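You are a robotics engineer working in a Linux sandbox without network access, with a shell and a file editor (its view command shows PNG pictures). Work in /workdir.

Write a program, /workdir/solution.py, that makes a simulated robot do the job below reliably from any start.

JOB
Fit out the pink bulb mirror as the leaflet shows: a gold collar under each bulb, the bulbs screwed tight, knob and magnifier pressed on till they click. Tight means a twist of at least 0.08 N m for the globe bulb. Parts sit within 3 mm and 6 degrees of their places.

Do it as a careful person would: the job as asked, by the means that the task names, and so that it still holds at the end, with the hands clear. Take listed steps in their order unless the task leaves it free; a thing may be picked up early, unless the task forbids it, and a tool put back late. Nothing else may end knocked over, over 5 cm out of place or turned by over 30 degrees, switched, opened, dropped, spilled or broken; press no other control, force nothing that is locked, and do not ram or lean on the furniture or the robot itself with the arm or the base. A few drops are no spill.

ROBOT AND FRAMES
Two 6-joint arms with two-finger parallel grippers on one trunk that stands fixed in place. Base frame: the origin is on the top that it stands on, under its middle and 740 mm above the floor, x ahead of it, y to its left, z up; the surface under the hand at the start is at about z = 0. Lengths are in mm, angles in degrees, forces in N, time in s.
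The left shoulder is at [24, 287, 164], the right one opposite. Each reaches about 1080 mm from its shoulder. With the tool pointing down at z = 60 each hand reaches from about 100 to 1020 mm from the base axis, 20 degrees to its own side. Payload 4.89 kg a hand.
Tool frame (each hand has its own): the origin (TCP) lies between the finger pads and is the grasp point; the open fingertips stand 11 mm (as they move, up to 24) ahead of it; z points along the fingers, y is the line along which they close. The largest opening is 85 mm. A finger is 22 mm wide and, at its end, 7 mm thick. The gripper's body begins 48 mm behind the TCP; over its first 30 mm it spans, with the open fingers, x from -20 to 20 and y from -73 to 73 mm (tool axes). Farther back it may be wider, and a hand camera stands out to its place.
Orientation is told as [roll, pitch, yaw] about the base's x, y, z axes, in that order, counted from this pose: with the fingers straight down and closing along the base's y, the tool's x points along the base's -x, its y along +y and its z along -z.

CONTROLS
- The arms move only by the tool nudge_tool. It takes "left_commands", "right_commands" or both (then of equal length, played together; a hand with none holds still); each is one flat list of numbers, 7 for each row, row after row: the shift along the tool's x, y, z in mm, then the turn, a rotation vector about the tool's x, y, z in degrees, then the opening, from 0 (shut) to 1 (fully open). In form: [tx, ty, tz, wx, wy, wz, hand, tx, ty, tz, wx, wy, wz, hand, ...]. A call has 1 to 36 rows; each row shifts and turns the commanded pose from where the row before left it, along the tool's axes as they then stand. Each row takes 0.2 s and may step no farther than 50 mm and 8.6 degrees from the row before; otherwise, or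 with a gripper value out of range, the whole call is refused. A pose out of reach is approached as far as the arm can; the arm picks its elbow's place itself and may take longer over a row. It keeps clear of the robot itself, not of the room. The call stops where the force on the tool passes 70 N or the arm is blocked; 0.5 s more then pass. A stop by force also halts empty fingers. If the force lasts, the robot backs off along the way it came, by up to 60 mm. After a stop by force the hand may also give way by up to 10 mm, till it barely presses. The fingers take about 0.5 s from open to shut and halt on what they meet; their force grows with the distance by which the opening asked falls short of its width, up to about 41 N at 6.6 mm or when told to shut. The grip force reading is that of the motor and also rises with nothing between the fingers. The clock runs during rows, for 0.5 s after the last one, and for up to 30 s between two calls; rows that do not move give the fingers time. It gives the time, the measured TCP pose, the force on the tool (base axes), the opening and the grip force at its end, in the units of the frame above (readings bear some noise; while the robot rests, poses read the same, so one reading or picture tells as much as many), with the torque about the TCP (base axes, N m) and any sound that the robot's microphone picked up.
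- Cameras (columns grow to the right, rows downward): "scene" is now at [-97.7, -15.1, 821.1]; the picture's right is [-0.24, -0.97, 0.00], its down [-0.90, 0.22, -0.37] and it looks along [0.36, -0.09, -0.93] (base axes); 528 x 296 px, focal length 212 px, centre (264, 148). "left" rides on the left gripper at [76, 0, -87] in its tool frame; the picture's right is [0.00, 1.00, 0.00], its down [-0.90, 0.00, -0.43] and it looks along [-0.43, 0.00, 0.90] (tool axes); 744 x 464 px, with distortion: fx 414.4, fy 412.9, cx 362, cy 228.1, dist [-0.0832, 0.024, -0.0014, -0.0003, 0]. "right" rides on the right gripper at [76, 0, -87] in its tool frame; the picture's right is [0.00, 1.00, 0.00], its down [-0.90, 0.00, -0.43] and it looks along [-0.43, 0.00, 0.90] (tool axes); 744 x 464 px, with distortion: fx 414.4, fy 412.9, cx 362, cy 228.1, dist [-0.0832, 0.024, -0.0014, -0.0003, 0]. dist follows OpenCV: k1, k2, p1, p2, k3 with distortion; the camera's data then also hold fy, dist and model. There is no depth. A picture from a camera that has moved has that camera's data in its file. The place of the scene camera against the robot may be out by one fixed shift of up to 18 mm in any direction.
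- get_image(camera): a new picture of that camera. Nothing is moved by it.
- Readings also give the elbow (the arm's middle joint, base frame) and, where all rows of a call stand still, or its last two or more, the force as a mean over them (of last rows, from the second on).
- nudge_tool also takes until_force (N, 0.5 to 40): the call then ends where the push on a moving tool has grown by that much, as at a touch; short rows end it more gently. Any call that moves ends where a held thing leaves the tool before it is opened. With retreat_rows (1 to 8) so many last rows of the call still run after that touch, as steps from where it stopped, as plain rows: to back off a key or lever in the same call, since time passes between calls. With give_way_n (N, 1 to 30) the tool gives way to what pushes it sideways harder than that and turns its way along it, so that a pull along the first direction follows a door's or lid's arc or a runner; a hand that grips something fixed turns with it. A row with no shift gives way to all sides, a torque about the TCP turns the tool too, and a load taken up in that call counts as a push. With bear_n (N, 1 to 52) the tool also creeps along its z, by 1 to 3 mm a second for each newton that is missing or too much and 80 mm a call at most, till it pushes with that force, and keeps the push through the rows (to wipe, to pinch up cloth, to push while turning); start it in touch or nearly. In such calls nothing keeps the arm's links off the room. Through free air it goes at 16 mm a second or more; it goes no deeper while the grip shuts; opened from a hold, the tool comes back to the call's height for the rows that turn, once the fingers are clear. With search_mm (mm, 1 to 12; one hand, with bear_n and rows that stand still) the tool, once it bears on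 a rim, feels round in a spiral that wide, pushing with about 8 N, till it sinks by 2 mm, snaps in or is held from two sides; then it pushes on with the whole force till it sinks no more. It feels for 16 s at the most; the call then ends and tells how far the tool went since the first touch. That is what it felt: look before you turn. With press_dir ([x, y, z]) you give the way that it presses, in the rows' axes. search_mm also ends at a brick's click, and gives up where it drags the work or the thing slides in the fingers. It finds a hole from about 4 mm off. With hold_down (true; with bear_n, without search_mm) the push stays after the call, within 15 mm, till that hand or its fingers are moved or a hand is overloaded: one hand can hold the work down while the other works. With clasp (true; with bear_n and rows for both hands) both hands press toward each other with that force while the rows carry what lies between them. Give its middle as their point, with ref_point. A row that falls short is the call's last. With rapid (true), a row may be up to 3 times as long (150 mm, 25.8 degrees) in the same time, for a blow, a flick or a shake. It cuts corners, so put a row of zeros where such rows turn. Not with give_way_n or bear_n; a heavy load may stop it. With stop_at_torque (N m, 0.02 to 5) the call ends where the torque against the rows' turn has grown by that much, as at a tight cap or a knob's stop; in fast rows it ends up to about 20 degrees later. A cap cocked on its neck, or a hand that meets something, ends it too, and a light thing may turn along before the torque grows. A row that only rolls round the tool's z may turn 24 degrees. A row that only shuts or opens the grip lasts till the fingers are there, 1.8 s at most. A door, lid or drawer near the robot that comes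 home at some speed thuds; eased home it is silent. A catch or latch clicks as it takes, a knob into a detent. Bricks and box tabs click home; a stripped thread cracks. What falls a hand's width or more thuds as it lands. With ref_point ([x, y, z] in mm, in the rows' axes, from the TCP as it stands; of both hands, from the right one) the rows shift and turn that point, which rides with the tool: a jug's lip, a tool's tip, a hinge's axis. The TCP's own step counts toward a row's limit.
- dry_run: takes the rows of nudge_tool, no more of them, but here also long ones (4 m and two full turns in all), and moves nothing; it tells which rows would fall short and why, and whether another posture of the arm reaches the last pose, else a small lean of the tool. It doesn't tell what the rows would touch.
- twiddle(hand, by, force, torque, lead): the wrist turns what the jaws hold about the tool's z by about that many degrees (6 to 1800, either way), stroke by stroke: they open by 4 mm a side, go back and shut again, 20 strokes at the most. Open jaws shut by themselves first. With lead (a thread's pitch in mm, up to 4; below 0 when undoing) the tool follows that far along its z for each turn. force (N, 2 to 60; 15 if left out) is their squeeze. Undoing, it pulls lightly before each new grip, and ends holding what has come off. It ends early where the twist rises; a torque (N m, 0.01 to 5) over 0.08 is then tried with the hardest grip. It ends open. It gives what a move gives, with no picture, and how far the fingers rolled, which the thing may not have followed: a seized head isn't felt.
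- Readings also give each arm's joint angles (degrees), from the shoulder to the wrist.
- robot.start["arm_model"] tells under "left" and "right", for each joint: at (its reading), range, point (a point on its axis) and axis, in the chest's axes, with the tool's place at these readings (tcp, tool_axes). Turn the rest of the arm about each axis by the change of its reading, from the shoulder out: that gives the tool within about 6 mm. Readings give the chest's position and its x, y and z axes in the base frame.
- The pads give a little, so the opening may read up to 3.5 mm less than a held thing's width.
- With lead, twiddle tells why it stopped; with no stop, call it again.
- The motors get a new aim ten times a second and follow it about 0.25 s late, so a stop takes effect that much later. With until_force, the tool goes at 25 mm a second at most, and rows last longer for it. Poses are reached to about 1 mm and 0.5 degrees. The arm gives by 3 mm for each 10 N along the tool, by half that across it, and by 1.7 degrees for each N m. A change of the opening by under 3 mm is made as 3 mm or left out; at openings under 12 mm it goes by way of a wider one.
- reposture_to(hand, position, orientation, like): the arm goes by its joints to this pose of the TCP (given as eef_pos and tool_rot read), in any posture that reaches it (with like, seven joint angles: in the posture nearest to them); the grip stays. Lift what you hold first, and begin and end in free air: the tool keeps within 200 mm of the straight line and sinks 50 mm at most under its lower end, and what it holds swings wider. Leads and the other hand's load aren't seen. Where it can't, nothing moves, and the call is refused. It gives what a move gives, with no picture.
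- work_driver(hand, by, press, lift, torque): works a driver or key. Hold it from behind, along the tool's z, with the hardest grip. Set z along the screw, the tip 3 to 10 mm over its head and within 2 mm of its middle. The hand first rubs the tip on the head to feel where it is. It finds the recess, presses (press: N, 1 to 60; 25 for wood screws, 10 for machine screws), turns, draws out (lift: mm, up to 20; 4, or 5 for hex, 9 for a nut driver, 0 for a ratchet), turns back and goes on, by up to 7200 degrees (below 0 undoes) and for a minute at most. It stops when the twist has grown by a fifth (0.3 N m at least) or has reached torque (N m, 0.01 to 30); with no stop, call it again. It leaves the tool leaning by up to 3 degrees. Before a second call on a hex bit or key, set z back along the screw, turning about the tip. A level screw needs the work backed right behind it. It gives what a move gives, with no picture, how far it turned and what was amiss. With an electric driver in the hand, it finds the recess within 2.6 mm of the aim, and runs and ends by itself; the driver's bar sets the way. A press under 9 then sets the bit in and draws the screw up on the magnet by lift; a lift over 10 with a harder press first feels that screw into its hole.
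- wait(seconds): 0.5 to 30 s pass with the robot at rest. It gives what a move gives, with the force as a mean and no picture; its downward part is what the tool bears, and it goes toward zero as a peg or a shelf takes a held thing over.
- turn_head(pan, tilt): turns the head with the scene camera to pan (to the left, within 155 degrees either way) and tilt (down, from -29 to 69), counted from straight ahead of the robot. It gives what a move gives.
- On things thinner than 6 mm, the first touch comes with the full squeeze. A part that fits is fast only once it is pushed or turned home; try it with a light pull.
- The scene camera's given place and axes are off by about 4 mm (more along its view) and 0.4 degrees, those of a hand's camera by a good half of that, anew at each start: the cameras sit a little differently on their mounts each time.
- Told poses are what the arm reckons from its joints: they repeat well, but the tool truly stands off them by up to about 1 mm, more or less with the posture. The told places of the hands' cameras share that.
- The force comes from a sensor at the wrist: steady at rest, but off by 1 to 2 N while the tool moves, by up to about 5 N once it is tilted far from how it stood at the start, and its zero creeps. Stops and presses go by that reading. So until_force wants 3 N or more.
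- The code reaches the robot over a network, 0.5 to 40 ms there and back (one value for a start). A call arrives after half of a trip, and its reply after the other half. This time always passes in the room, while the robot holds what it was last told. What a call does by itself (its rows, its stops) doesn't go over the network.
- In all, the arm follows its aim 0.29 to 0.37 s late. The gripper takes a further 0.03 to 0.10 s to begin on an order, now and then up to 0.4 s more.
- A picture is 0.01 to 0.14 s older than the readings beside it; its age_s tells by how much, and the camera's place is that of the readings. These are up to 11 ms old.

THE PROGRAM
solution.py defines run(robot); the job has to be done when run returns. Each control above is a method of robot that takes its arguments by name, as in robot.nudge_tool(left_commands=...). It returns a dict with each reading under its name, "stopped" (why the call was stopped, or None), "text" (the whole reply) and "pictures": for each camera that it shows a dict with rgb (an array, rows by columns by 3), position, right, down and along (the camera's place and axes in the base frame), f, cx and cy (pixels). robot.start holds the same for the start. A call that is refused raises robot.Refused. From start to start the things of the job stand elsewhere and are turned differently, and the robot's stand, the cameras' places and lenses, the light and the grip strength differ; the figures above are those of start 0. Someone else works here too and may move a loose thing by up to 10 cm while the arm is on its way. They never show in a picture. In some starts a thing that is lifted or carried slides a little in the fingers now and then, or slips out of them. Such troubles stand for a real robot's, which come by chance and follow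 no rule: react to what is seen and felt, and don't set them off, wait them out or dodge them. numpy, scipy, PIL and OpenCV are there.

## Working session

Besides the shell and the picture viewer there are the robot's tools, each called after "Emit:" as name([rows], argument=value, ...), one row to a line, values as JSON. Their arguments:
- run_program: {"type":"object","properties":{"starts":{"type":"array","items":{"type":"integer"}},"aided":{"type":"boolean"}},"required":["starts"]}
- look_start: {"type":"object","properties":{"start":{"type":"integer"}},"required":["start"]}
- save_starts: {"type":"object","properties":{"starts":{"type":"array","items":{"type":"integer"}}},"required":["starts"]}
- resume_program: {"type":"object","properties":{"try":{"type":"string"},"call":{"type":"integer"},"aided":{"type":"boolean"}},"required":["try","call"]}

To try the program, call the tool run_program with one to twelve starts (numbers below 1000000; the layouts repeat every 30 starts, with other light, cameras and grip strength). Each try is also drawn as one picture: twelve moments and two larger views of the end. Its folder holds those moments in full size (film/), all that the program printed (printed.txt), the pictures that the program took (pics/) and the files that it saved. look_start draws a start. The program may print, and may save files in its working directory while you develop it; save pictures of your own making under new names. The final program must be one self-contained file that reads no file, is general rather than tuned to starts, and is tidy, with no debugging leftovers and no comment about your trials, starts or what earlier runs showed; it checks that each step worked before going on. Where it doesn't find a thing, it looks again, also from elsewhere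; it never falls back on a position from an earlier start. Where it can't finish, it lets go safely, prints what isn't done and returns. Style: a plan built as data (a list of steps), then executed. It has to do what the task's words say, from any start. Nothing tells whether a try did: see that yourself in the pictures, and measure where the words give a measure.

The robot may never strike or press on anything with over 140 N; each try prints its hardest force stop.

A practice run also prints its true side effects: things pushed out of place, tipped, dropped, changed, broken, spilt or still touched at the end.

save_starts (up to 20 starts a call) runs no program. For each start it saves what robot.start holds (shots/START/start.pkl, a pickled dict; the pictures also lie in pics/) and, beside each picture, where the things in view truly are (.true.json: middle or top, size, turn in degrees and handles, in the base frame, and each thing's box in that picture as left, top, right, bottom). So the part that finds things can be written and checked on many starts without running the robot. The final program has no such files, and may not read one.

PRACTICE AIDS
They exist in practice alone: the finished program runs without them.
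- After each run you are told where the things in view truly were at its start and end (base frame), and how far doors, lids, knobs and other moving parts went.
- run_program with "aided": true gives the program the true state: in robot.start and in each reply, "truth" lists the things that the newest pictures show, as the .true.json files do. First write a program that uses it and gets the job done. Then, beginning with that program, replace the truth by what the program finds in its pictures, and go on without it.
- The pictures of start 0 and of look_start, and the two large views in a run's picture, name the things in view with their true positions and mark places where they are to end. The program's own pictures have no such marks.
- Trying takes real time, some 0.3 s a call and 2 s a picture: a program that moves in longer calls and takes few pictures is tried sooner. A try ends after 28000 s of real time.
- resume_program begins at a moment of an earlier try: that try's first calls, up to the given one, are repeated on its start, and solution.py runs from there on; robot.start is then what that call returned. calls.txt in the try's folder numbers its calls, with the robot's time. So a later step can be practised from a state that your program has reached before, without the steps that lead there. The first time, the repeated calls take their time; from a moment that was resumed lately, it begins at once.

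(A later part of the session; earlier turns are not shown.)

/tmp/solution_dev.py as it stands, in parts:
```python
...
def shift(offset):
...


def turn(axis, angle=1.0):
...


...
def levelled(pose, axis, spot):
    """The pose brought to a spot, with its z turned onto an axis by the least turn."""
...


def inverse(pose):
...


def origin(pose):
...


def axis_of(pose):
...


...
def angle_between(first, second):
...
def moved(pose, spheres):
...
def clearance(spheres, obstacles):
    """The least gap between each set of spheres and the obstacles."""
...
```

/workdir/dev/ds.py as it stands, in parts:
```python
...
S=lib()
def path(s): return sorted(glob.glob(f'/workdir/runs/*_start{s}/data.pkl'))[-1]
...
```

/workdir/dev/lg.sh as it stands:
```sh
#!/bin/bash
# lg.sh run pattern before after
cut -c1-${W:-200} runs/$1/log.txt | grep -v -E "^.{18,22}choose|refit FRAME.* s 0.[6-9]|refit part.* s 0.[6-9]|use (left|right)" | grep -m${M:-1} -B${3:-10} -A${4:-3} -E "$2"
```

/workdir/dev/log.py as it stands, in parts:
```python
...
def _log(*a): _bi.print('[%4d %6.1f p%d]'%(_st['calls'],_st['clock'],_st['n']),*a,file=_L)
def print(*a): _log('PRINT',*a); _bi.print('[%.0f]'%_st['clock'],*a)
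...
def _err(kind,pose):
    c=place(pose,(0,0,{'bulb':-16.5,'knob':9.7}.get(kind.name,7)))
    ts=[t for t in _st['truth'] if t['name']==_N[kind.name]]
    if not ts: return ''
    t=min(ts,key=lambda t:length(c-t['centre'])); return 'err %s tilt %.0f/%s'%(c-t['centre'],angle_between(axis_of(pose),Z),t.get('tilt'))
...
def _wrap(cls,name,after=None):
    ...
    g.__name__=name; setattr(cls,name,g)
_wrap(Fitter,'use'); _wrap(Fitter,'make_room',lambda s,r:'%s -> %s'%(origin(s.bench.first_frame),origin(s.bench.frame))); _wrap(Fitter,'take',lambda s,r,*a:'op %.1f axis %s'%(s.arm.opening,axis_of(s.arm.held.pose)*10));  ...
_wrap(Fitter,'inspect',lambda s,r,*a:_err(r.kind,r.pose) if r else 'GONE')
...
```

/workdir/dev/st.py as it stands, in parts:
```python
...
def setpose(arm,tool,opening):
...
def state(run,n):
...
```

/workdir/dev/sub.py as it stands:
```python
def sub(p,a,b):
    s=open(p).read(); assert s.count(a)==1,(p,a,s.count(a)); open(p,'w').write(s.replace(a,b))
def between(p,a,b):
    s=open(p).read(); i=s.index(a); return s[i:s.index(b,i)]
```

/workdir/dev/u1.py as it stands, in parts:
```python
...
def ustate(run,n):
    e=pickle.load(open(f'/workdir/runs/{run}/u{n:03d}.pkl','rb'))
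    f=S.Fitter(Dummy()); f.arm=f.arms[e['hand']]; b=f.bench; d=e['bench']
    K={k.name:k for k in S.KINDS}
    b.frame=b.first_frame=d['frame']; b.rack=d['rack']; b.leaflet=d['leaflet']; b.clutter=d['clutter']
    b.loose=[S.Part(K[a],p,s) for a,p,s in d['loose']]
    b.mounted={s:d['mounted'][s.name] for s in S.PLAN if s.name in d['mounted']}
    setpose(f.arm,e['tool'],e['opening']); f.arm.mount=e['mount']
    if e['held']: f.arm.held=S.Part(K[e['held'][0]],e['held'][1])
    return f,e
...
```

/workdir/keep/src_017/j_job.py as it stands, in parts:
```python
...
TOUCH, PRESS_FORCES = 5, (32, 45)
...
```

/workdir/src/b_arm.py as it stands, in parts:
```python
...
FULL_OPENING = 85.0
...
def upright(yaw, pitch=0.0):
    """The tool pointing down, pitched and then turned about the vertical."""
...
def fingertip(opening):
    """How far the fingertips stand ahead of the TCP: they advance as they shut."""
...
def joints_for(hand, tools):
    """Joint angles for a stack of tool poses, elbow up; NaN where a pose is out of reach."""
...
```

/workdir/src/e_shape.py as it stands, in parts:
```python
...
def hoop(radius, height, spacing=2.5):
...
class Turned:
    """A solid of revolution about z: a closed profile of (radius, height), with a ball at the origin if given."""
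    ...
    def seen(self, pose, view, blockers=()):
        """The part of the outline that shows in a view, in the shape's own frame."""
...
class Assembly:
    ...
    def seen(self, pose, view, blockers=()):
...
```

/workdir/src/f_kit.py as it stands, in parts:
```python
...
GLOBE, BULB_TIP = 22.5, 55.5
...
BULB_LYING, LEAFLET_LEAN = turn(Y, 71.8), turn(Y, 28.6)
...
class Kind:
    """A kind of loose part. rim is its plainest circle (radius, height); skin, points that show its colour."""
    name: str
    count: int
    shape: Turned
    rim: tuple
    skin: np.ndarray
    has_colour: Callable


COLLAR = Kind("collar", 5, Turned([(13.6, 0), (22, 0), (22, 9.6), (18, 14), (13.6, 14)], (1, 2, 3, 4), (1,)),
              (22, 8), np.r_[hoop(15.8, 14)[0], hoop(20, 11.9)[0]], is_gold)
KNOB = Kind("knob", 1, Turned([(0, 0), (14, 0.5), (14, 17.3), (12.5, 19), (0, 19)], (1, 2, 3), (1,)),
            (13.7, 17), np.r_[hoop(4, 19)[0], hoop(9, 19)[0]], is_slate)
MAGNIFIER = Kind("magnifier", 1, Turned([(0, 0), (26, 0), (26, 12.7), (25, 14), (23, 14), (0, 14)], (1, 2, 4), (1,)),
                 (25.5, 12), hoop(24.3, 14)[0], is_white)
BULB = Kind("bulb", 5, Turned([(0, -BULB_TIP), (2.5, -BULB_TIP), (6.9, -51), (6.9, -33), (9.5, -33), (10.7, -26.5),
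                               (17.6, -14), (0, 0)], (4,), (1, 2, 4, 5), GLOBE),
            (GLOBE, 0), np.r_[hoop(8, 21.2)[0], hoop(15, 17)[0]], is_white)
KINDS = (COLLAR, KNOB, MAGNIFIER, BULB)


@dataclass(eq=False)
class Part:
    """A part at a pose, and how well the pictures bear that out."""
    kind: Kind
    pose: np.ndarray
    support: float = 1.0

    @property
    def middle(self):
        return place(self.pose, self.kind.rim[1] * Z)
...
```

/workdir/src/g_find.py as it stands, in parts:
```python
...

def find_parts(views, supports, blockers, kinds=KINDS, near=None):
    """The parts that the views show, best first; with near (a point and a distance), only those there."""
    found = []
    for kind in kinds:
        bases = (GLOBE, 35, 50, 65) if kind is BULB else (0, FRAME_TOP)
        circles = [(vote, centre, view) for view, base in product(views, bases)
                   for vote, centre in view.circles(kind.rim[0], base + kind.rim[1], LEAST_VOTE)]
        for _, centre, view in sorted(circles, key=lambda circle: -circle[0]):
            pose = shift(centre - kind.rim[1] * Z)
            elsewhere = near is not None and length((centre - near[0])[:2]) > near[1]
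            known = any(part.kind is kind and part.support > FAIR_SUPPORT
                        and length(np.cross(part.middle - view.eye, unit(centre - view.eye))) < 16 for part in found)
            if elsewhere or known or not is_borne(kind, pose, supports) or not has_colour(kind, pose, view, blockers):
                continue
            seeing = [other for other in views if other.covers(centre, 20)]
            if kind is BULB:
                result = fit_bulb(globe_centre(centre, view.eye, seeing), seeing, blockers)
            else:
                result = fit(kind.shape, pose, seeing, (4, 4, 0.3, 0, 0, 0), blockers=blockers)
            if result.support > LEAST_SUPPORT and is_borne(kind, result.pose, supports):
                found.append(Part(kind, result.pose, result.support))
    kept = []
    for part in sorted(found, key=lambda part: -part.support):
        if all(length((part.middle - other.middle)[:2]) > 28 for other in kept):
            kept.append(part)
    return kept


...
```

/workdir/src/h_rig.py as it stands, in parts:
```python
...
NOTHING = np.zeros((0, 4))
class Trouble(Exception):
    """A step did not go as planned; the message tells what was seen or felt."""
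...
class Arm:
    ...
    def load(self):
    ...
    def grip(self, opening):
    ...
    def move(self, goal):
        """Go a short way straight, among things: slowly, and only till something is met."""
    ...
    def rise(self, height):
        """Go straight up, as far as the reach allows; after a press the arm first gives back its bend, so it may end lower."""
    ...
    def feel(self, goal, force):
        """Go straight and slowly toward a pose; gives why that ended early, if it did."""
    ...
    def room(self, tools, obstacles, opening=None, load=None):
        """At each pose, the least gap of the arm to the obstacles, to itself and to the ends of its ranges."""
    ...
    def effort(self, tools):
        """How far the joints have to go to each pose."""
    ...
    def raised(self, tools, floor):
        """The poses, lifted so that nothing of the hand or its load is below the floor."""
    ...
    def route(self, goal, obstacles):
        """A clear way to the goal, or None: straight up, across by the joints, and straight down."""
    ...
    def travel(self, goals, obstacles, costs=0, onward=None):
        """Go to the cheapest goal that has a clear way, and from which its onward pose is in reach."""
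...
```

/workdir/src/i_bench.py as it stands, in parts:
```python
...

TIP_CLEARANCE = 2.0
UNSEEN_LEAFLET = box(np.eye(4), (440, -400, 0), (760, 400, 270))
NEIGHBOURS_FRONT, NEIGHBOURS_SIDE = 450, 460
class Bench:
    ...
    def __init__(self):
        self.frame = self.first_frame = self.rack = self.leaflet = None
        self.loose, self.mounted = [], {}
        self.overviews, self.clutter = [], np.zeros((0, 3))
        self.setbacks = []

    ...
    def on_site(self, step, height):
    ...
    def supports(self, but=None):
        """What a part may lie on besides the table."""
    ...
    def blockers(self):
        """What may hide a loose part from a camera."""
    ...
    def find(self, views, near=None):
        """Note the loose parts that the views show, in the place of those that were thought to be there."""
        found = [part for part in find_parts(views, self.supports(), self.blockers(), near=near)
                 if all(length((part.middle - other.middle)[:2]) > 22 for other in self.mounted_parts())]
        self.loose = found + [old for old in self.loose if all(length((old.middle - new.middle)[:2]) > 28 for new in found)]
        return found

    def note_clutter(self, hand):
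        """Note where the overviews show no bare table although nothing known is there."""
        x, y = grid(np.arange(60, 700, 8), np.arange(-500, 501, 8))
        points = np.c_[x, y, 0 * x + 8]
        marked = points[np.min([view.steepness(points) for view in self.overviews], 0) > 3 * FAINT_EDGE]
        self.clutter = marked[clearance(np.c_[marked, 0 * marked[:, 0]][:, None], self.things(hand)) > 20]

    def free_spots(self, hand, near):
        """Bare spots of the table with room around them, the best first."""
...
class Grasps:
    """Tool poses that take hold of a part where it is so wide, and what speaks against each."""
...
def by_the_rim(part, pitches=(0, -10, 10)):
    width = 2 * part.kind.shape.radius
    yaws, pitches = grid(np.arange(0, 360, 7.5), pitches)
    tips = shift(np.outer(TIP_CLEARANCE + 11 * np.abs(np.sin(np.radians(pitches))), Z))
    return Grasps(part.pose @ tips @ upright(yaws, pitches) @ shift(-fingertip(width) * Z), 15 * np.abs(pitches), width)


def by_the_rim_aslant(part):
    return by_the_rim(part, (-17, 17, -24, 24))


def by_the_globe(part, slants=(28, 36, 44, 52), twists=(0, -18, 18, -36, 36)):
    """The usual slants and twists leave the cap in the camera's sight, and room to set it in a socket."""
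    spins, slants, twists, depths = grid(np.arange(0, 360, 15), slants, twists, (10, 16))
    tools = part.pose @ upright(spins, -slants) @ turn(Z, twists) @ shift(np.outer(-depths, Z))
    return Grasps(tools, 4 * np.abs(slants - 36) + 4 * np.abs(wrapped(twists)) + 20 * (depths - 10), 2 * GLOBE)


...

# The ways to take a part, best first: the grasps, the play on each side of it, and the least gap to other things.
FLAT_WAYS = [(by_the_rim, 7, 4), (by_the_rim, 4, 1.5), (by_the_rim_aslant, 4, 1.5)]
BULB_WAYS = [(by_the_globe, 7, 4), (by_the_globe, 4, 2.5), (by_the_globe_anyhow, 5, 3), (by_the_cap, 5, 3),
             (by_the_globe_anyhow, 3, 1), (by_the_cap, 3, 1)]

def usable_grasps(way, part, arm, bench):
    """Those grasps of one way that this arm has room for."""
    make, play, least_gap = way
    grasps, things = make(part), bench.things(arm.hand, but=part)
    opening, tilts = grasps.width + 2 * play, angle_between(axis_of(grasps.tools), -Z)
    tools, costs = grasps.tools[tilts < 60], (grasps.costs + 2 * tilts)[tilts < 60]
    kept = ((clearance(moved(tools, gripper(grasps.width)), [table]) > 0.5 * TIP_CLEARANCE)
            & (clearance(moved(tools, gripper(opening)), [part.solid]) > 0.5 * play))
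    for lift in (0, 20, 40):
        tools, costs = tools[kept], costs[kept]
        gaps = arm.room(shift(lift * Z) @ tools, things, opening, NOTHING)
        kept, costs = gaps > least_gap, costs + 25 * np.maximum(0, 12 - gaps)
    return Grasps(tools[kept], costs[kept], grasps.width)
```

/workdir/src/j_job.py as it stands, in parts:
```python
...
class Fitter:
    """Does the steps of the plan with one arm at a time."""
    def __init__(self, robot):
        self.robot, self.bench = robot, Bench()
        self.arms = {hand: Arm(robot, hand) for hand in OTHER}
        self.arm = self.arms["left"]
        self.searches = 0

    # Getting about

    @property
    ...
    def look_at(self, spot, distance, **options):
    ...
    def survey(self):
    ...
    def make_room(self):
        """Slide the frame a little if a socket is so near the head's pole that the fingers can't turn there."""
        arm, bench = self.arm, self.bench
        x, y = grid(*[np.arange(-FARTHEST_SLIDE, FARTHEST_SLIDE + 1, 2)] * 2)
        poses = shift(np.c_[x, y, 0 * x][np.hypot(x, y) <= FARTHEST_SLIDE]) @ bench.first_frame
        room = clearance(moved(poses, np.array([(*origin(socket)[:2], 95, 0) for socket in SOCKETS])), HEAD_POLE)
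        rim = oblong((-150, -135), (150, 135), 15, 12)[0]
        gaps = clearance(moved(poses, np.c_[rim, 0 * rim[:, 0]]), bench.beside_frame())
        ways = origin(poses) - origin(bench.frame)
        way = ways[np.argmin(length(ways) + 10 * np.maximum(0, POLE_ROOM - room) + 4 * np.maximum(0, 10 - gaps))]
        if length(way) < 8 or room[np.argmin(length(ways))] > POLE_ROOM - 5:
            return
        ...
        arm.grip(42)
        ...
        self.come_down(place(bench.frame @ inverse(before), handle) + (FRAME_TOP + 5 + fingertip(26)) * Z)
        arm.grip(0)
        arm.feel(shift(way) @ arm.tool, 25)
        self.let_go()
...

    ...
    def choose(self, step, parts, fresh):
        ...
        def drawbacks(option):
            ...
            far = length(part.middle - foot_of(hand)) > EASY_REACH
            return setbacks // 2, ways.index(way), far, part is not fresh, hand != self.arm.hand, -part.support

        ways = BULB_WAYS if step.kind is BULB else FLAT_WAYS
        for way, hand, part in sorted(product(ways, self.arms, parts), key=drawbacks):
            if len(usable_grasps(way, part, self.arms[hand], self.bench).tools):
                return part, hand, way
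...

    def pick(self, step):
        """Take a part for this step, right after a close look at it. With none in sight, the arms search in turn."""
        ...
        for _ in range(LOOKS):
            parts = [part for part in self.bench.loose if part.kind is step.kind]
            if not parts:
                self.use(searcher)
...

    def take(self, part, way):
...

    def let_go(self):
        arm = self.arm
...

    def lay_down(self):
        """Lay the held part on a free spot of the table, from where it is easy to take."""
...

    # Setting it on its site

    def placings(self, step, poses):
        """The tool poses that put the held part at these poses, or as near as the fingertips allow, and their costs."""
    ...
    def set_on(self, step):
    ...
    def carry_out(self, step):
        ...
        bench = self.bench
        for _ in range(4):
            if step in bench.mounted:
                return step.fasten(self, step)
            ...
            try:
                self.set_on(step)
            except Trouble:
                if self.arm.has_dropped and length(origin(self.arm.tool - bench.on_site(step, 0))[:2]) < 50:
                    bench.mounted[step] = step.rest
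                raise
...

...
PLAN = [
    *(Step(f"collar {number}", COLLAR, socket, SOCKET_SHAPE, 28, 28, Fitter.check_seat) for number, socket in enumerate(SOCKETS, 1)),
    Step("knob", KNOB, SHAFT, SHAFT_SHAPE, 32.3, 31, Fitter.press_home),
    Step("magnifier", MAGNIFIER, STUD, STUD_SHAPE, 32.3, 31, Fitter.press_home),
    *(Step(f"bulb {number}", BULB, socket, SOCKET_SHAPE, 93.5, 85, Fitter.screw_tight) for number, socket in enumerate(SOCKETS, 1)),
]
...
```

```bash
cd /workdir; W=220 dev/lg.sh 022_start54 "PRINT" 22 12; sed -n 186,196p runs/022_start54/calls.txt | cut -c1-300
```

```text
[ 154  260.8 p35]  -> inspect collar@[183. 236.   8.]/0.86 err [-0.1  0.8 -0. ] tilt 0/0 cpu 0.8
[ 154  260.8 p35] take collar@[183. 236.   8.]/0.86 (by_the_rim 7 4)
[ 159  268.0 p36]    nudge_tool left {'until_force': 10} [185.3, 232.9, 54.9] F [-0.8, 0.1, -0.4] op 58.4  
[ 160  269.1 p36]    nudge_tool left {'until_force': 10} [186.5, 232.7, 55.9] F [-0.6, 0.1, -0.4] op 58.4  
[ 161  270.2 p36]    nudge_tool left {'until_force': 10} [185.7, 233.7, 55.8] F [0.1, -0.2, -0.6] op 58.4  
[ 162  274.3 p36]    nudge_tool left {'until_force': 5} [186.9, 232.3, 26.2] F [-0.2, -1.0, -0.2] op 58.4  
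[ 164  276.9 p36]  -> take  op 43.2 axis [ 1.7  0.1 -9.9] cpu 0.3
[ 164  276.9 p36] set_on collar 5
[ 167  280.6 p37]    held [ 1.2  0.5 27.1] moved [0.5 0.9 0.2] 0.6 deg s 0.79 err [ 0.1  0.1 -0.2] tilt 1/0
[ 168  283.0 p37]    nudge_tool left {'until_force': 10} [380.0, 64.7, 95.7] F [-0.9, 0.2, -0.3] op 43.2  
[ 169  284.4 p37]    nudge_tool left {'until_force': 10} [379.0, 64.6, 83.9] F [-0.7, 0.3, -0.6] op 43.2  
[ 170  288.5 p37]    nudge_tool left {'until_force': 5} [378.9, 64.1, 54.3] F [-0.1, -0.1, 0.4] op 43.2 stopped in row 18 (left hand): the force on the to 
[ 176  294.9 p38] confirm collar 5 v38 30.5
[ 176  294.9 p38]  -> confirm  h 27.8 err [ 1.4  0.9 -0.2] tilt 0/0 cpu 0.1
[ 176  294.9 p38] inspect knob@[544. 396.  17.]/0.84
[ 182  303.5 p40]  -> inspect knob@[544. 396.  17.]/0.80 err [ 0.8  0.3 -0.3] tilt 0/0 cpu 0.8
[ 182  303.5 p40] take knob@[544. 396.  17.]/0.80 (by_the_rim 7 4)
[ 187  309.9 p41]    nudge_tool left {'until_force': 10} [544.3, 396.1, 56.3] F [-1.2, -0.4, 0.2] op 42.0  
[ 188  314.0 p41]    nudge_tool left {'until_force': 5} [544.2, 396.3, 26.2] F [-0.8, -0.2, 0.3] op 42.0  
[ 190  316.6 p41]  -> take  op 27.6 axis [  0.   0. -10.] cpu 0.4
[ 190  316.6 p41] set_on knob
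[ 192  319.4 p41]    nudge_tool left {} [466.1, 264.1, 198.7] F [-0.6, -0.5, -0.1] op 0.0 stopped in row 9 (left hand): the held thing left  {'heard': 'thud'}
[ 192  319.4 p41] PRINT knob: the left hand ended 340 mm off its way (stopped in row 9 (left hand): the held thing left the tool; the commanded pose is now the measured one)
[ 192  319.4 p41] back_off
[ 193  320.9 p41] survey
[ 215  351.4 p48]  -> survey  (magnifier@[300. 275.  12.]/0.94 bulb@[ 362. -138.   22.]/0.91 bulb@[ 547. -240.   23.]/0.90 bulb@[ 281. -306.   22.]/0.86 bulb@[ 158. -321.   21.]/0.81 bulb@[ 490. -335.   24.]/0.78) rack [
[ 215  351.4 p48] survey
[ 228  376.6 p52]    dry row 19, 20 (row 19: the arm would meet the other arm; short by 15.0 mm and 7.0 degrees; no clear posture reaches the last pose from here; it does with the tool turned by 
[ 232  381.8 p53]    dry row 17, 18, 19, 20, 21, 22, 23, 24, 25, 26, 27, 28, 29, 30 (row 17: the arm would meet the other arm; short by 7.0 mm and 7.0 degrees; no clear posture reaches the last p
[ 233  381.8 p53]    dry row 18, 19, 20, 21, 22, 23, 24, 25, 26, 27, 28, 29, 30, 31, 32 (row 18: the arm would meet the other arm; short by 3.0 mm and 3.0 degrees; another posture of the arm reac
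[ 240  394.8 p55]  -> survey  (magnifier@[300. 275.  12.]/0.93 bulb@[ 280. -306.   22.]/0.86 bulb@[ 158. -321.   21.]/0.84 bulb@[ 489. -335.   23.]/0.83 bulb@[ 547. -239.   23.]/0.81 bulb@[ 362. -138.   23.]/0.81 magnifi
[ 244  425.1 p55] calibrate
[ 262  448.6 p61]  -> calibrate  [ 0.6 -4.2  0.1] [ 0.3  0.  -0. ] cpu 1.9
[ 262  448.6 p61] survey
[ 283  477.8 p68]  -> survey  (bulb@[ 280. -307.   21.]/0.91 bulb@[ 547. -240.   21.]/0.85 bulb@[ 362. -138.   22.]/0.82 magnifier@[301. 275.  12.]/0.79 bulb@[ 490. -336.   23.]/0.76 bulb@[ 158. -321.   21.]/0.75 magnifi
186 308.6 s get_image
187 309.9 s nudge_tool
188 314.0 s nudge_tool
189 315.3 s nudge_tool
190 316.6 s nudge_tool
191 317.0 s dry_run
192 319.4 s nudge_tool
193 320.9 s nudge_tool
194 321.0 s dry_run
195 324.5 s nudge_tool
196 324.5 s get_image
```

```bash
cd /workdir; grep -h PRINT runs/01[789]_*/log.txt runs/02*/log.txt | sed -e 's/^\[[^]]*\] PRINT //' -e 's/[0-9.]\+/N/g' | sort | uniq -c | sort -rn | head -50; grep -l "left the tool\|leaves the\|left the fin" runs/01[789]_*/log.txt runs/02*/log.txt
```

```text
     58 The mirror is fitted outN
     12 bulb N: the left hand finds no clear way
     12 bulb N: the frame isn't where it was last seen
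     11 collar N: the collar isn't seen where it was
      8 bulb N: the right hand gets no look at the bulb
      8 bulb N: the right hand finds no clear way
      8 bulb N: no bulb is found that there is room to take
      7 knob: no knob is found that there is room to take
      7 bulb N: given up
      6 collar N: the collar is no longer where it was
      6 bulb N: the bulb can't be held so that it goes onto its site
      4 Not done: bulb N
      3 bulb N: the right hand ended N mm off its way (stopped in row N (right hand): the held thing left the tool; the commanded pose is now the measured one)
      3 bulb N: the right hand ended N mm off its way (stopped in row N (right hand): the force on the tool passed its limit at N N (the readings are from after the stop); the commanded pose is now the measured one)
      3 bulb N: the fingers shut to N mm on the bulb, not to N mm
      3 bulb N: the bulb isn't seen on its site
      2 collar N: the left hand ended N mm off its way (stopped in row N (left hand): the held thing left the tool; the commanded pose is now the measured one)
      2 bulb N: the left hand gets no look at the bulb
      2 bulb N: the frame isn't seen where it was
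      1 magnifier: the magnifier isn't seen where it was
      1 knob: the left hand ended N mm off its way (stopped in row N (left hand): the held thing left the tool; the commanded pose is now the measured one)
      1 knob: the knob is no longer where it was
      1 knob: given up
      1 collar N: the fingers touched something on the way to the collar
      1 collar N: the collar didn't go onto its site: the hand ended N mm over its goal
      1 bulb N: the right hand ended N mm off its way (no stop)
      1 bulb N: the left hand ended N mm off its way (no stop)
      1 bulb N: the bulb didn't go onto its site: the hand ended N mm over its goal
      1 bulb N: the bulb can't be made out on its site
      1 Not done: knob, magnifier, bulb N, bulb N, bulb N, bulb N, bulb N
      1 Not done: bulb N, bulb N, bulb N, bulb N, bulb N
      1 Not done: bulb N, bulb N, bulb N
      1 Not done: bulb N, bulb N
runs/019_start25/log.txt
runs/020_start25/log.txt
runs/020_start28/log.txt
runs/020_start34/log.txt
runs/022_start54/log.txt
```

```bash
cd /workdir/dev; cat > t1.py <<'E'
from st import *
import time
f,e=state('022_start54',41)
a=f.arm; b=f.bench
knob=[p for p in b.loose if p.kind is S.KNOB][0]; b.loose.remove(knob)
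tool=S.levelled(a.tool,-S.Z,np.array([544.2,396.3,26.2]))
a.held=S.Part(S.KNOB,S.inverse(tool)@knob.pose)
setpose(a,S.shift(40*S.Z)@tool,27.6)
step=S.PLAN[5]
tools,costs=f.placings(step,b.on_site(step,step.rest)@S.turn(S.Z,np.arange(0,360,10)))
sight=S.shift(55*S.Z)@tools@S.shift(-35*S.X)
c=costs+a.effort(sight)
for i in np.argsort(c)[:4]:
    w=a.route(sight[i],f.obstacles)
    print(i,c[i],a.joints,S.joints_for('left',sight[i][None]))
    print(S.origin(w).round())
print(b.frame,b.leaflet)
E
OMP_NUM_THREADS=1 python3 t1.py 2>&1 | head -70
```

```text
11 184.97165211075261 [ -13.24   11.39  122.61  134.     90.   -148.34] [[  44.4   -21.33  142.73  121.4    90.   -156.69]]
[[544. 396. 106.]
 [544. 396. 146.]
 [544. 396. 186.]
 [544. 396. 226.]
 [544. 396. 226.]
 [527. 357. 219.]
 [507. 320. 212.]
 [484. 286. 204.]
 [458. 254. 196.]
 [430. 226. 188.]
 [400. 202. 180.]
 [368. 180. 171.]
 [336. 163. 162.]
 [302. 149. 153.]
 [268. 138. 143.]
 [234. 131. 134.]
 [200. 128. 124.]
 [166. 128. 114.]
 [166. 128. 114.]
 [166. 128. 114.]]
12 185.1542929663142 [ -13.24   11.39  122.61  134.     90.   -148.34] [[  45.47  -20.3   142.17  121.87   90.   -145.62]]
[[544. 396. 106.]
 [544. 396. 146.]
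 [544. 396. 186.]
 [544. 396. 226.]
 [544. 396. 226.]
 [528. 356. 219.]
 [508. 319. 211.]
 [485. 284. 204.]
 [459. 252. 196.]
 [431. 223. 187.]
 [401. 198. 179.]
 [369. 176. 170.]
 [336. 158. 161.]
 [302. 144. 152.]
 [268. 133. 143.]
 [233. 126. 133.]
 [199. 122. 124.]
 [165. 123. 114.]
 [165. 123. 114.]
 [165. 123. 114.]]
13 185.66717733610346 [ -13.24   11.39  122.61  134.     90.   -148.34] [[  46.38  -19.18  141.53  122.35   90.   -134.71]]
[[544. 396. 106.]
 [544. 396. 146.]
 [544. 396. 186.]
 [544. 396. 226.]
 [544. 396. 226.]
 [528. 356. 219.]
 [509. 318. 211.]
 [486. 282. 203.]
 [460. 250. 195.]
 [432. 220. 187.]
 [402. 195. 178.]
 [370. 172. 169.]
 [337. 154. 161.]
 [303. 139. 152.]
 [268. 128. 142.]
 [233. 120. 133.]
 [198. 117. 123.]
 [164. 117. 114.]
 [164. 117. 114.]
 [164. 117. 114.]]
14 186.4853992224769 [ -13.24   11.39  122.61  134.     90.   -148.34] [[  47.12  -18.02  140.85  122.83   90.   -123.97]]
[[544. 396. 106.]
 [544. 396. 146.]
 [544. 396. 186.]
 [544. 396. 226.]
 [544. 396. 226.]
 [529. 355. 219.]
```

```bash
cd /workdir/dev; cat > t2.py <<'E'
"""carry heights: routes between the pre-grasp view and the first held view"""
from st import *
import time,os,sys
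cases=[]
if not os.path.exists('carry.pkl'):
    for run in sorted(os.listdir('../runs')):
        if not run.startswith(('021','022')): continue
        prev=None
        for p in sorted(glob.glob(f'../runs/{run}/v*.pkl')):
            e=pickle.load(open(p,'rb')); n=int(p[-7:-4])
            if e['held'] and prev and not prev['held'] and prev['hand']==e['hand']: cases.append((run,n,prev['tool']))
            prev=e
    pickle.dump(cases,open('carry.pkl','wb'))
cases=pickle.load(open('carry.pkl','rb'))
H=[];T=[]
for run,n,start in cases:
    f,e=state(run,n); a=f.arm; setpose(a,start,e['opening'])
    t=time.time(); w=a.route(e['tool'],f.obstacles); T.append(time.time()-t)
    if w is None: print('none',run,n); continue
    H.append((S.clearance(S.moved(w,a.load),[S.table]).max(),a.held.kind is S.BULB))
H=np.array(H)
for b in (0,1): print(b,(H[:,1]==b).sum(),np.percentile(H[H[:,1]==b,0],[10,25,50,60,70,80,90,95,100]))
print(np.mean(T),np.max(T))
E
OMP_NUM_THREADS=1 python3 t2.py
```

```text
0 166 [ 82.76  84.36  88.6   91.16  96.24 106.97 125.   145.72 300.  ]
1 110 [ 72.1 125.  125.  125.  125.  200.  200.  200.  300. ]
0.15701318219088126 0.7244398593902588
```

```bash
cd /workdir/dev; cat > e1.py <<'E'
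from sub import *
K='../src/f_kit.py'; B='../src/i_bench.py'; J='../src/j_job.py'; G='../src/g_find.py'
sub(K,"    count: int\n","")
for n,c in(('collar',5),('knob',1),('magnifier',1),('bulb',5)): sub(K,f'Kind("{n}", {c}, ',f'Kind("{n}", ')
sub(K,"KINDS = (COLLAR, KNOB, MAGNIFIER, BULB)\n",'''KINDS = (COLLAR, KNOB, MAGNIFIER, BULB)

# A flat part that has fallen may lie upside down.
OVERTURNED = {
    COLLAR: Kind("overturned collar", Turned([(13.6, 0), (18, 0), (22, 4.4), (22, 14), (13.6, 14)], (2, 3, 4), (2,)),
                 (22, 13), np.r_[hoop(15.8, 14)[0], hoop(20, 14)[0]], is_gold),
    KNOB: Kind("overturned knob", Turned([(0, 0), (12.5, 0), (14, 1.7), (14, 19), (3.3, 19), (0, 6)], (2, 3, 4), (2,)),
               (14, 18), hoop(9, 19)[0], is_slate),
    MAGNIFIER: Kind("overturned magnifier", Turned([(0, 0), (26, 1.3), (26, 14), (5.3, 14), (0, 6)], (1, 2, 3), (1,)),
                    (26, 13), hoop(16, 14)[0], is_white),
}
''')
sub(G,"def find_parts(views, supports, blockers, kinds=KINDS, near=None):","def find_parts(kinds, views, supports, blockers, near=None):")
sub(B,"        self.loose, self.mounted = [], {}\n","        self.kinds, self.loose, self.mounted = list(KINDS), [], {}\n")
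sub(B,"find_parts(views, self.supports(), self.blockers(), near=near)","find_parts(self.kinds, views, self.supports(), self.blockers(), near)")
sub(B,'''    def note_clutter(self, hand):''','''    def note_fall(self, kind):
        """From now on such a part may be found upside down."""
        if kind in OVERTURNED and OVERTURNED[kind] not in self.kinds:
            self.kinds.append(OVERTURNED[kind])

    def note_clutter(self, hand):''')
sub(B,between(B,"    tips = shift(np.outer(TIP_CL","def by_the_rim_aslant"),'''    sines = np.sin(np.radians(pitches))
    tips = turn(Z, yaws) @ shift(np.c_[-6 * sines, 0 * sines, TIP_CLEARANCE + 11 * np.abs(sines)])
    return Grasps(part.pose @ tips @ upright(0, pitches) @ shift(-fingertip(width) * Z), 15 * np.abs(pitches), width)


''')
sub(B,'''def by_the_globe(part,''','''def by_the_rim_to_turn(part):
    return by_the_rim(part, [TURNING_PITCH])


def by_the_globe(part,''')
sub(B,"TIP_CLEARANCE = 2.0\n","TIP_CLEARANCE, TURNING_PITCH = 2.0, 52\n")
sub(B,between(B,"# The ways to take a part","def usable_grasps"),'''def ways_to_take(kind):
    """Best first: the grasps, the play on each side of the part, and the least gap to other things."""
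    if kind is BULB:
        return [(by_the_globe, 7, 4), (by_the_globe, 4, 2.5), (by_the_globe_anyhow, 5, 3), (by_the_cap, 5, 3),
                (by_the_globe_anyhow, 3, 1), (by_the_cap, 3, 1)]
    ways = [(by_the_rim, 7, 4), (by_the_rim, 4, 1.5), (by_the_rim_aslant, 4, 1.5)]
    return ways if kind in KINDS else [(by_the_rim_to_turn, 7, 4)] + ways


''')
sub(J,"ways.index(way), far,","ways_to_take(part.kind).index(way), far,")
sub(J,'''        ways = BULB_WAYS if step.kind is BULB else FLAT_WAYS
        for way, hand, part in sorted(product(ways, self.arms, parts), key=drawbacks):
''','''        options = [(way, hand, part) for part in parts for way, hand in product(ways_to_take(part.kind), self.arms)]
        for way, hand, part in sorted(options, key=drawbacks):
''')
sub(J,"if part.kind is step.kind]\n            if not parts","if part.kind in (step.kind, OVERTURNED.get(step.kind))]\n            if not parts")
sub(J,between(J,"        arm.grip(0)\n        if abs(arm.opening - grasps.width)","    def let_go"),'''        self.lift(Part(part.kind, seen.pose), grasps.width)
        bench.loose.remove(part)

    def lift(self, part, width):
        """Shut the fingers on the part between them and rise with it."""
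        arm = self.arm
        arm.grip(0)
        if abs(arm.opening - width) > 3.5:
            raise Trouble(f"the fingers shut to {arm.opening:.1f} mm on the {part.kind.name}, not to {width:.0f} mm")
        arm.held, arm.heard = Part(part.kind, inverse(arm.tool) @ part.pose), ""
        arm.rise(40)

''')
sub(J,between(J,"    def lay_down(self):","    # Setting it on its site"),'''    def put_down(self, lying, next_pitch):
        """Bring the held part down, lying like this, on a free spot where a tool at that pitch can take it again."""
        arm, held, things = self.arm, self.arm.held, self.bench.things(self.arm.hand)
        spun = lying @ turn(Z, np.arange(0, 360, 5)) @ inverse(held.pose)
        release = spun[np.argmin(axis_of(spun)[:, 2].round(3))]
        next_grasp = shift(origin(lying)) @ upright(0, next_pitch)
        for spot in self.bench.free_spots(arm.hand, origin(arm.tool))[:60]:
            places = shift(spot) @ turn(Z, np.arange(0, 360, 20))
            tools = arm.raised(places @ release, 0)
            gaps = np.minimum(arm.room(tools, things, min(arm.opening + 12, FULL_OPENING)),
                              arm.room(places @ next_grasp, things, 2 * held.kind.shape.radius + 14, NOTHING))
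            with suppress(Unreachable):
                costs = np.where(gaps > 15, 10 * np.maximum(0, 40 - gaps), np.inf)
                goal = tools[arm.travel(shift(20 * Z) @ tools, self.obstacles, costs, tools)]
                return arm.feel(shift(-2 * Z) @ goal, TOUCH)
        raise Trouble(f"there is no free spot for the {held.kind.name}")

    def lay_down(self):
        """Leave the held part where it is easy to take."""
        held = self.arm.held
        if held.kind is BULB:
            self.put_down(shift((15, 0, GLOBE)) @ BULB_LYING, 36)
        else:
            self.put_down(np.eye(4), 0 if held.kind in KINDS else TURNING_PITCH)
        self.bench.loose.append(Part(held.kind, self.arm.tool @ held.pose))
        self.let_go()

    def turn_over(self, kind):
        """Stand an overturned part on its edge, take a new hold a quarter turn on, and lay it down the right way up."""
        arm, shape = self.arm, kind.shape
        if angle_between(axis_of(arm.held.pose), -Z) > TURNING_PITCH - 5:
            self.put_down(shift(shape.radius * Z) @ turn(Y, -90), TURNING_PITCH)
            part = Part(kind, arm.tool @ arm.held.pose @ shift(shape.top * Z) @ turn(Y, 180))
            grasps = by_the_rim(part, [TURNING_PITCH - 90])
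            arm.grip(grasps.width + 5)
            arm.held = None
            arm.move(grasps.tools[np.argmax(grasps.tools[:, :3, 1] @ arm.tool[:3, 1])])
            self.lift(part, grasps.width)
        self.lay_down()

''')
sub(J,'''            try:
                self.set_on(step)
            except Trouble:
''','''            if self.arm.held.kind is not step.kind:
                self.turn_over(step.kind)
                continue
            try:
                self.set_on(step)
            except Trouble:
''')
sub(J,"        for _ in range(4):\n            if step in bench.mounted","        for _ in range(5):\n            if step in bench.mounted")
sub(J,'''        arm = self.arm
        if arm.held and not arm.has_dropped:
''','''        arm = self.arm
        if arm.has_dropped:
            self.bench.note_fall(arm.held.kind)
        if arm.held and not arm.has_dropped:
''')
sub('log.py',"_N[kind.name]]","_N[kind.name.split()[-1]]]")
sub('log.py',".get(kind.name,7)",".get(kind.name.split()[-1],7)")
sub('log.py',"_wrap(Fitter,'lay_down');","_wrap(Fitter,'lay_down'); _wrap(Fitter,'turn_over');")
for p in('st.py','u1.py'): sub(p,"for k in S.KINDS}","for k in [*S.KINDS,*S.OVERTURNED.values()]}")
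E
python3 e1.py; cat > flip.py <<'E'
_gb=Fitter.get_bearings
def _flipall(self):
    global ways_to_take
    _gb(self)
    w=ways_to_take
    for step in (PLAN[0],PLAN[5],PLAN[6]):
        ways_to_take=lambda kind: w(OVERTURNED[step.kind])
        for _ in range(3):
            self.pick(step)
            self.turn_over(OVERTURNED[step.kind])
            part=self.bench.loose[-1]
            if part.kind is not step.kind: break
        views=[]
        for d,s in((250,26),(200,26),(150,13),(150,40)):
            with suppress(Unreachable): views.append(self.look_at(part.middle,d,slant=s,unlike=views)); _log('FLIPVIEW',part.kind.name,views[-1].n,origin(part.pose))
        self.bench.note_fall(step.kind)
    ways_to_take=w
    self.bench.loose=[]
    self.survey()
    PLAN[:]=PLAN[:7]
    _log('FLIPPED')
Fitter.get_bearings=_flipall
del PLAN[7:]
E
cd ..; ./build.sh dev/log.py dev/flip.py
```

```text
1883 solution.py
```

Emit:
run_program(starts=[58,59], aided=true)

```text
start 58: the program ran to its end; ended at 2923 s after 1533 calls; force stops 0; side effects: none; picture: runs/023_start58/film.png
truly, at the start (base frame, mm): mirror frame middle [330.0, -75.0, 26.0], turned -90.0 degrees; bulb collar middle [338.0, 147.0, 7.0], turned -11.0 degrees; bulb collar middle [449.0, 205.0, 7.0], turned -46.0 degrees; bulb collar middle [506.0, 337.0, 7.0], turned 176.0 degrees; bulb collar middle [328.0, 241.0, 7.0], turned -180.0 degrees; bulb collar middle [569.0, 182.0, 7.0], turned 9.0 degrees; globe bulb middle [124.0, -123.0, 17.0], turned 127.0 degrees; globe bulb middle [381.0, -436.0, 17.0], turned 24.0 degrees; globe bulb middle [205.0, -430.0, 17.0], turned 37.0 degrees; globe bulb middle [28.0, -163.0, 17.0], turned 96.0 degrees; globe bulb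 middle [627.0, -376.0, 17.0], turned -79.0 degrees; dimmer knob middle [499.0, 57.0, 10.0], turned -98.0 degrees; round magnifier middle [458.0, 129.0, 7.0], turned 9.0 degrees; mirror leaflet middle [634.0, -85.0, 133.0], turned -90.0 degrees; bulb rack middle [355.0, -320.0, 15.0], turned -90.0 degrees; grommet cover middle [417.0, 375.0, 7.0], turned -90.0 degrees
truly, at the end (base frame, mm): mirror frame middle [330.0, -75.0, 26.0], turned -90.0 degrees; bulb collar middle [455.0, 300.0, 7.0], turned -55.0 degrees; bulb collar middle [454.0, 205.0, 7.0], turned -45.0 degrees; bulb collar middle [209.0, 234.0, 22.0], turned -51.0 degrees; bulb collar middle [328.0, 241.0, 7.0], turned -180.0 degrees; bulb collar middle [158.0, 149.0, 7.0], turned 87.0 degrees; globe bulb middle [124.0, -123.0, 17.0], turned 127.0 degrees; globe bulb middle [381.0, -436.0, 17.0], turned 24.0 degrees; globe bulb middle [205.0, -430.0, 17.0], turned 37.0 degrees; globe bulb middle [28.0, -163.0, 17.0], turned 96.0 degrees; globe bulb middle [627.0, -376.0, 17.0], turned -79.0 degrees; dimmer knob middle [452.0, 206.0, 22.0], turned 17.0 degrees; round magnifier middle [458.0, 129.0, 7.0], turned 9.0 degrees; bulb rack middle [355.0, -320.0, 15.0], turned -90.0 degrees; mirror leaflet middle [634.0, -85.0, 133.0], turned -90.0 degrees
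[128] first look: the left hand ended 30 mm off its way (no stop)
[324] first look: there is no free spot for the knob
[435] first look: the collar isn't seen where it was
[893] first look: no knob is found that there is room to take
[1391] first look: no knob is found that there is room to take
[1875] first look: no knob is found that there is room to take
[2368] first look: no knob is found that there is room to take
[2908] first look: no knob is found that there is room to take
[2919] first look: given up
[2923] Not done: collar 1, collar 2, collar 3, collar 4, collar 5, knob, magnifier

start 59: the program ran to its end; ended at 2926 s after 1548 calls; force stops 0; side effects: none; picture: runs/023_start59/film.png
truly, at the start (base frame, mm): mirror frame middle [320.0, -55.0, 26.0], turned -89.0 degrees; bulb collar middle [473.0, 242.0, 7.0], turned -83.0 degrees; bulb collar middle [297.0, 252.0, 7.0], turned -123.0 degrees; bulb collar middle [104.0, 254.0, 7.0], turned -79.0 degrees; bulb collar middle [385.0, 243.0, 7.0], turned 136.0 degrees; bulb collar middle [357.0, 150.0, 7.0], turned -76.0 degrees; globe bulb middle [57.0, -241.0, 17.0], turned 171.0 degrees; globe bulb middle [255.0, -252.0, 17.0], turned -162.0 degrees; globe bulb middle [412.0, -458.0, 17.0], turned -74.0 degrees; globe bulb middle [410.0, -265.0, 28.0], turned -162.0 degrees; dimmer knob middle [136.0, 142.0, 10.0], turned 137.0 degrees; round magnifier middle [573.0, 223.0, 7.0], turned -11.0 degrees; mirror leaflet middle [607.0, -54.0, 133.0], turned -85.0 degrees; bulb rack middle [355.0, -320.0, 15.0], turned -90.0 degrees
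truly, at the end (base frame, mm): mirror frame middle [320.0, -55.0, 26.0], turned -89.0 degrees; bulb collar middle [471.0, 301.0, 7.0], turned 16.0 degrees; bulb collar middle [297.0, 252.0, 7.0], turned -123.0 degrees; bulb collar middle [104.0, 254.0, 7.0], turned -79.0 degrees; bulb collar middle [396.0, 240.0, 7.0], turned 22.0 degrees; bulb collar middle [284.0, 274.0, 16.0], turned -168.0 degrees; globe bulb middle [232.0, -393.0, 17.0], turned -56.0 degrees; globe bulb middle [57.0, -241.0, 17.0], turned 171.0 degrees; globe bulb middle [255.0, -252.0, 17.0], turned -162.0 degrees; globe bulb middle [412.0, -458.0, 17.0], turned -74.0 degrees; globe bulb middle [410.0, -265.0, 28.0], turned -162.0 degrees; dimmer knob middle [147.0, 160.0, 14.0], turned 110.0 degrees; round magnifier middle [573.0, 223.0, 7.0], turned -11.0 degrees; brass cam lock middle [292.0, 340.0, 5.0], turned 110.0 degrees; brass cam lock middle [237.0, 340.0, 5.0], turned -155.0 degrees; grommet cover middle [417.0, 375.0, 7.0], turned -90.0 degrees
[192] first look: the left hand ended 14 mm off its way (stopped in row 9 (left hand): the force on the tool changed by as much as was asked; the commanded pose now lies on the row's line, as far along as the tool got)
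[301] first look: there is no free spot for the overturned collar
[392] first look: the fingers touched something on the way to the collar
[924] first look: no knob is found that there is room to take
[1477] first look: no knob is found that there is room to take
[1930] first look: no knob is found that there is room to take
[2425] first look: no knob is found that there is room to take
[2914] first look: no knob is found that there is room to take
[2923] first look: given up
[2926] Not done: collar 1, collar 2, collar 3, collar 4, collar 5, knob, magnifier
```

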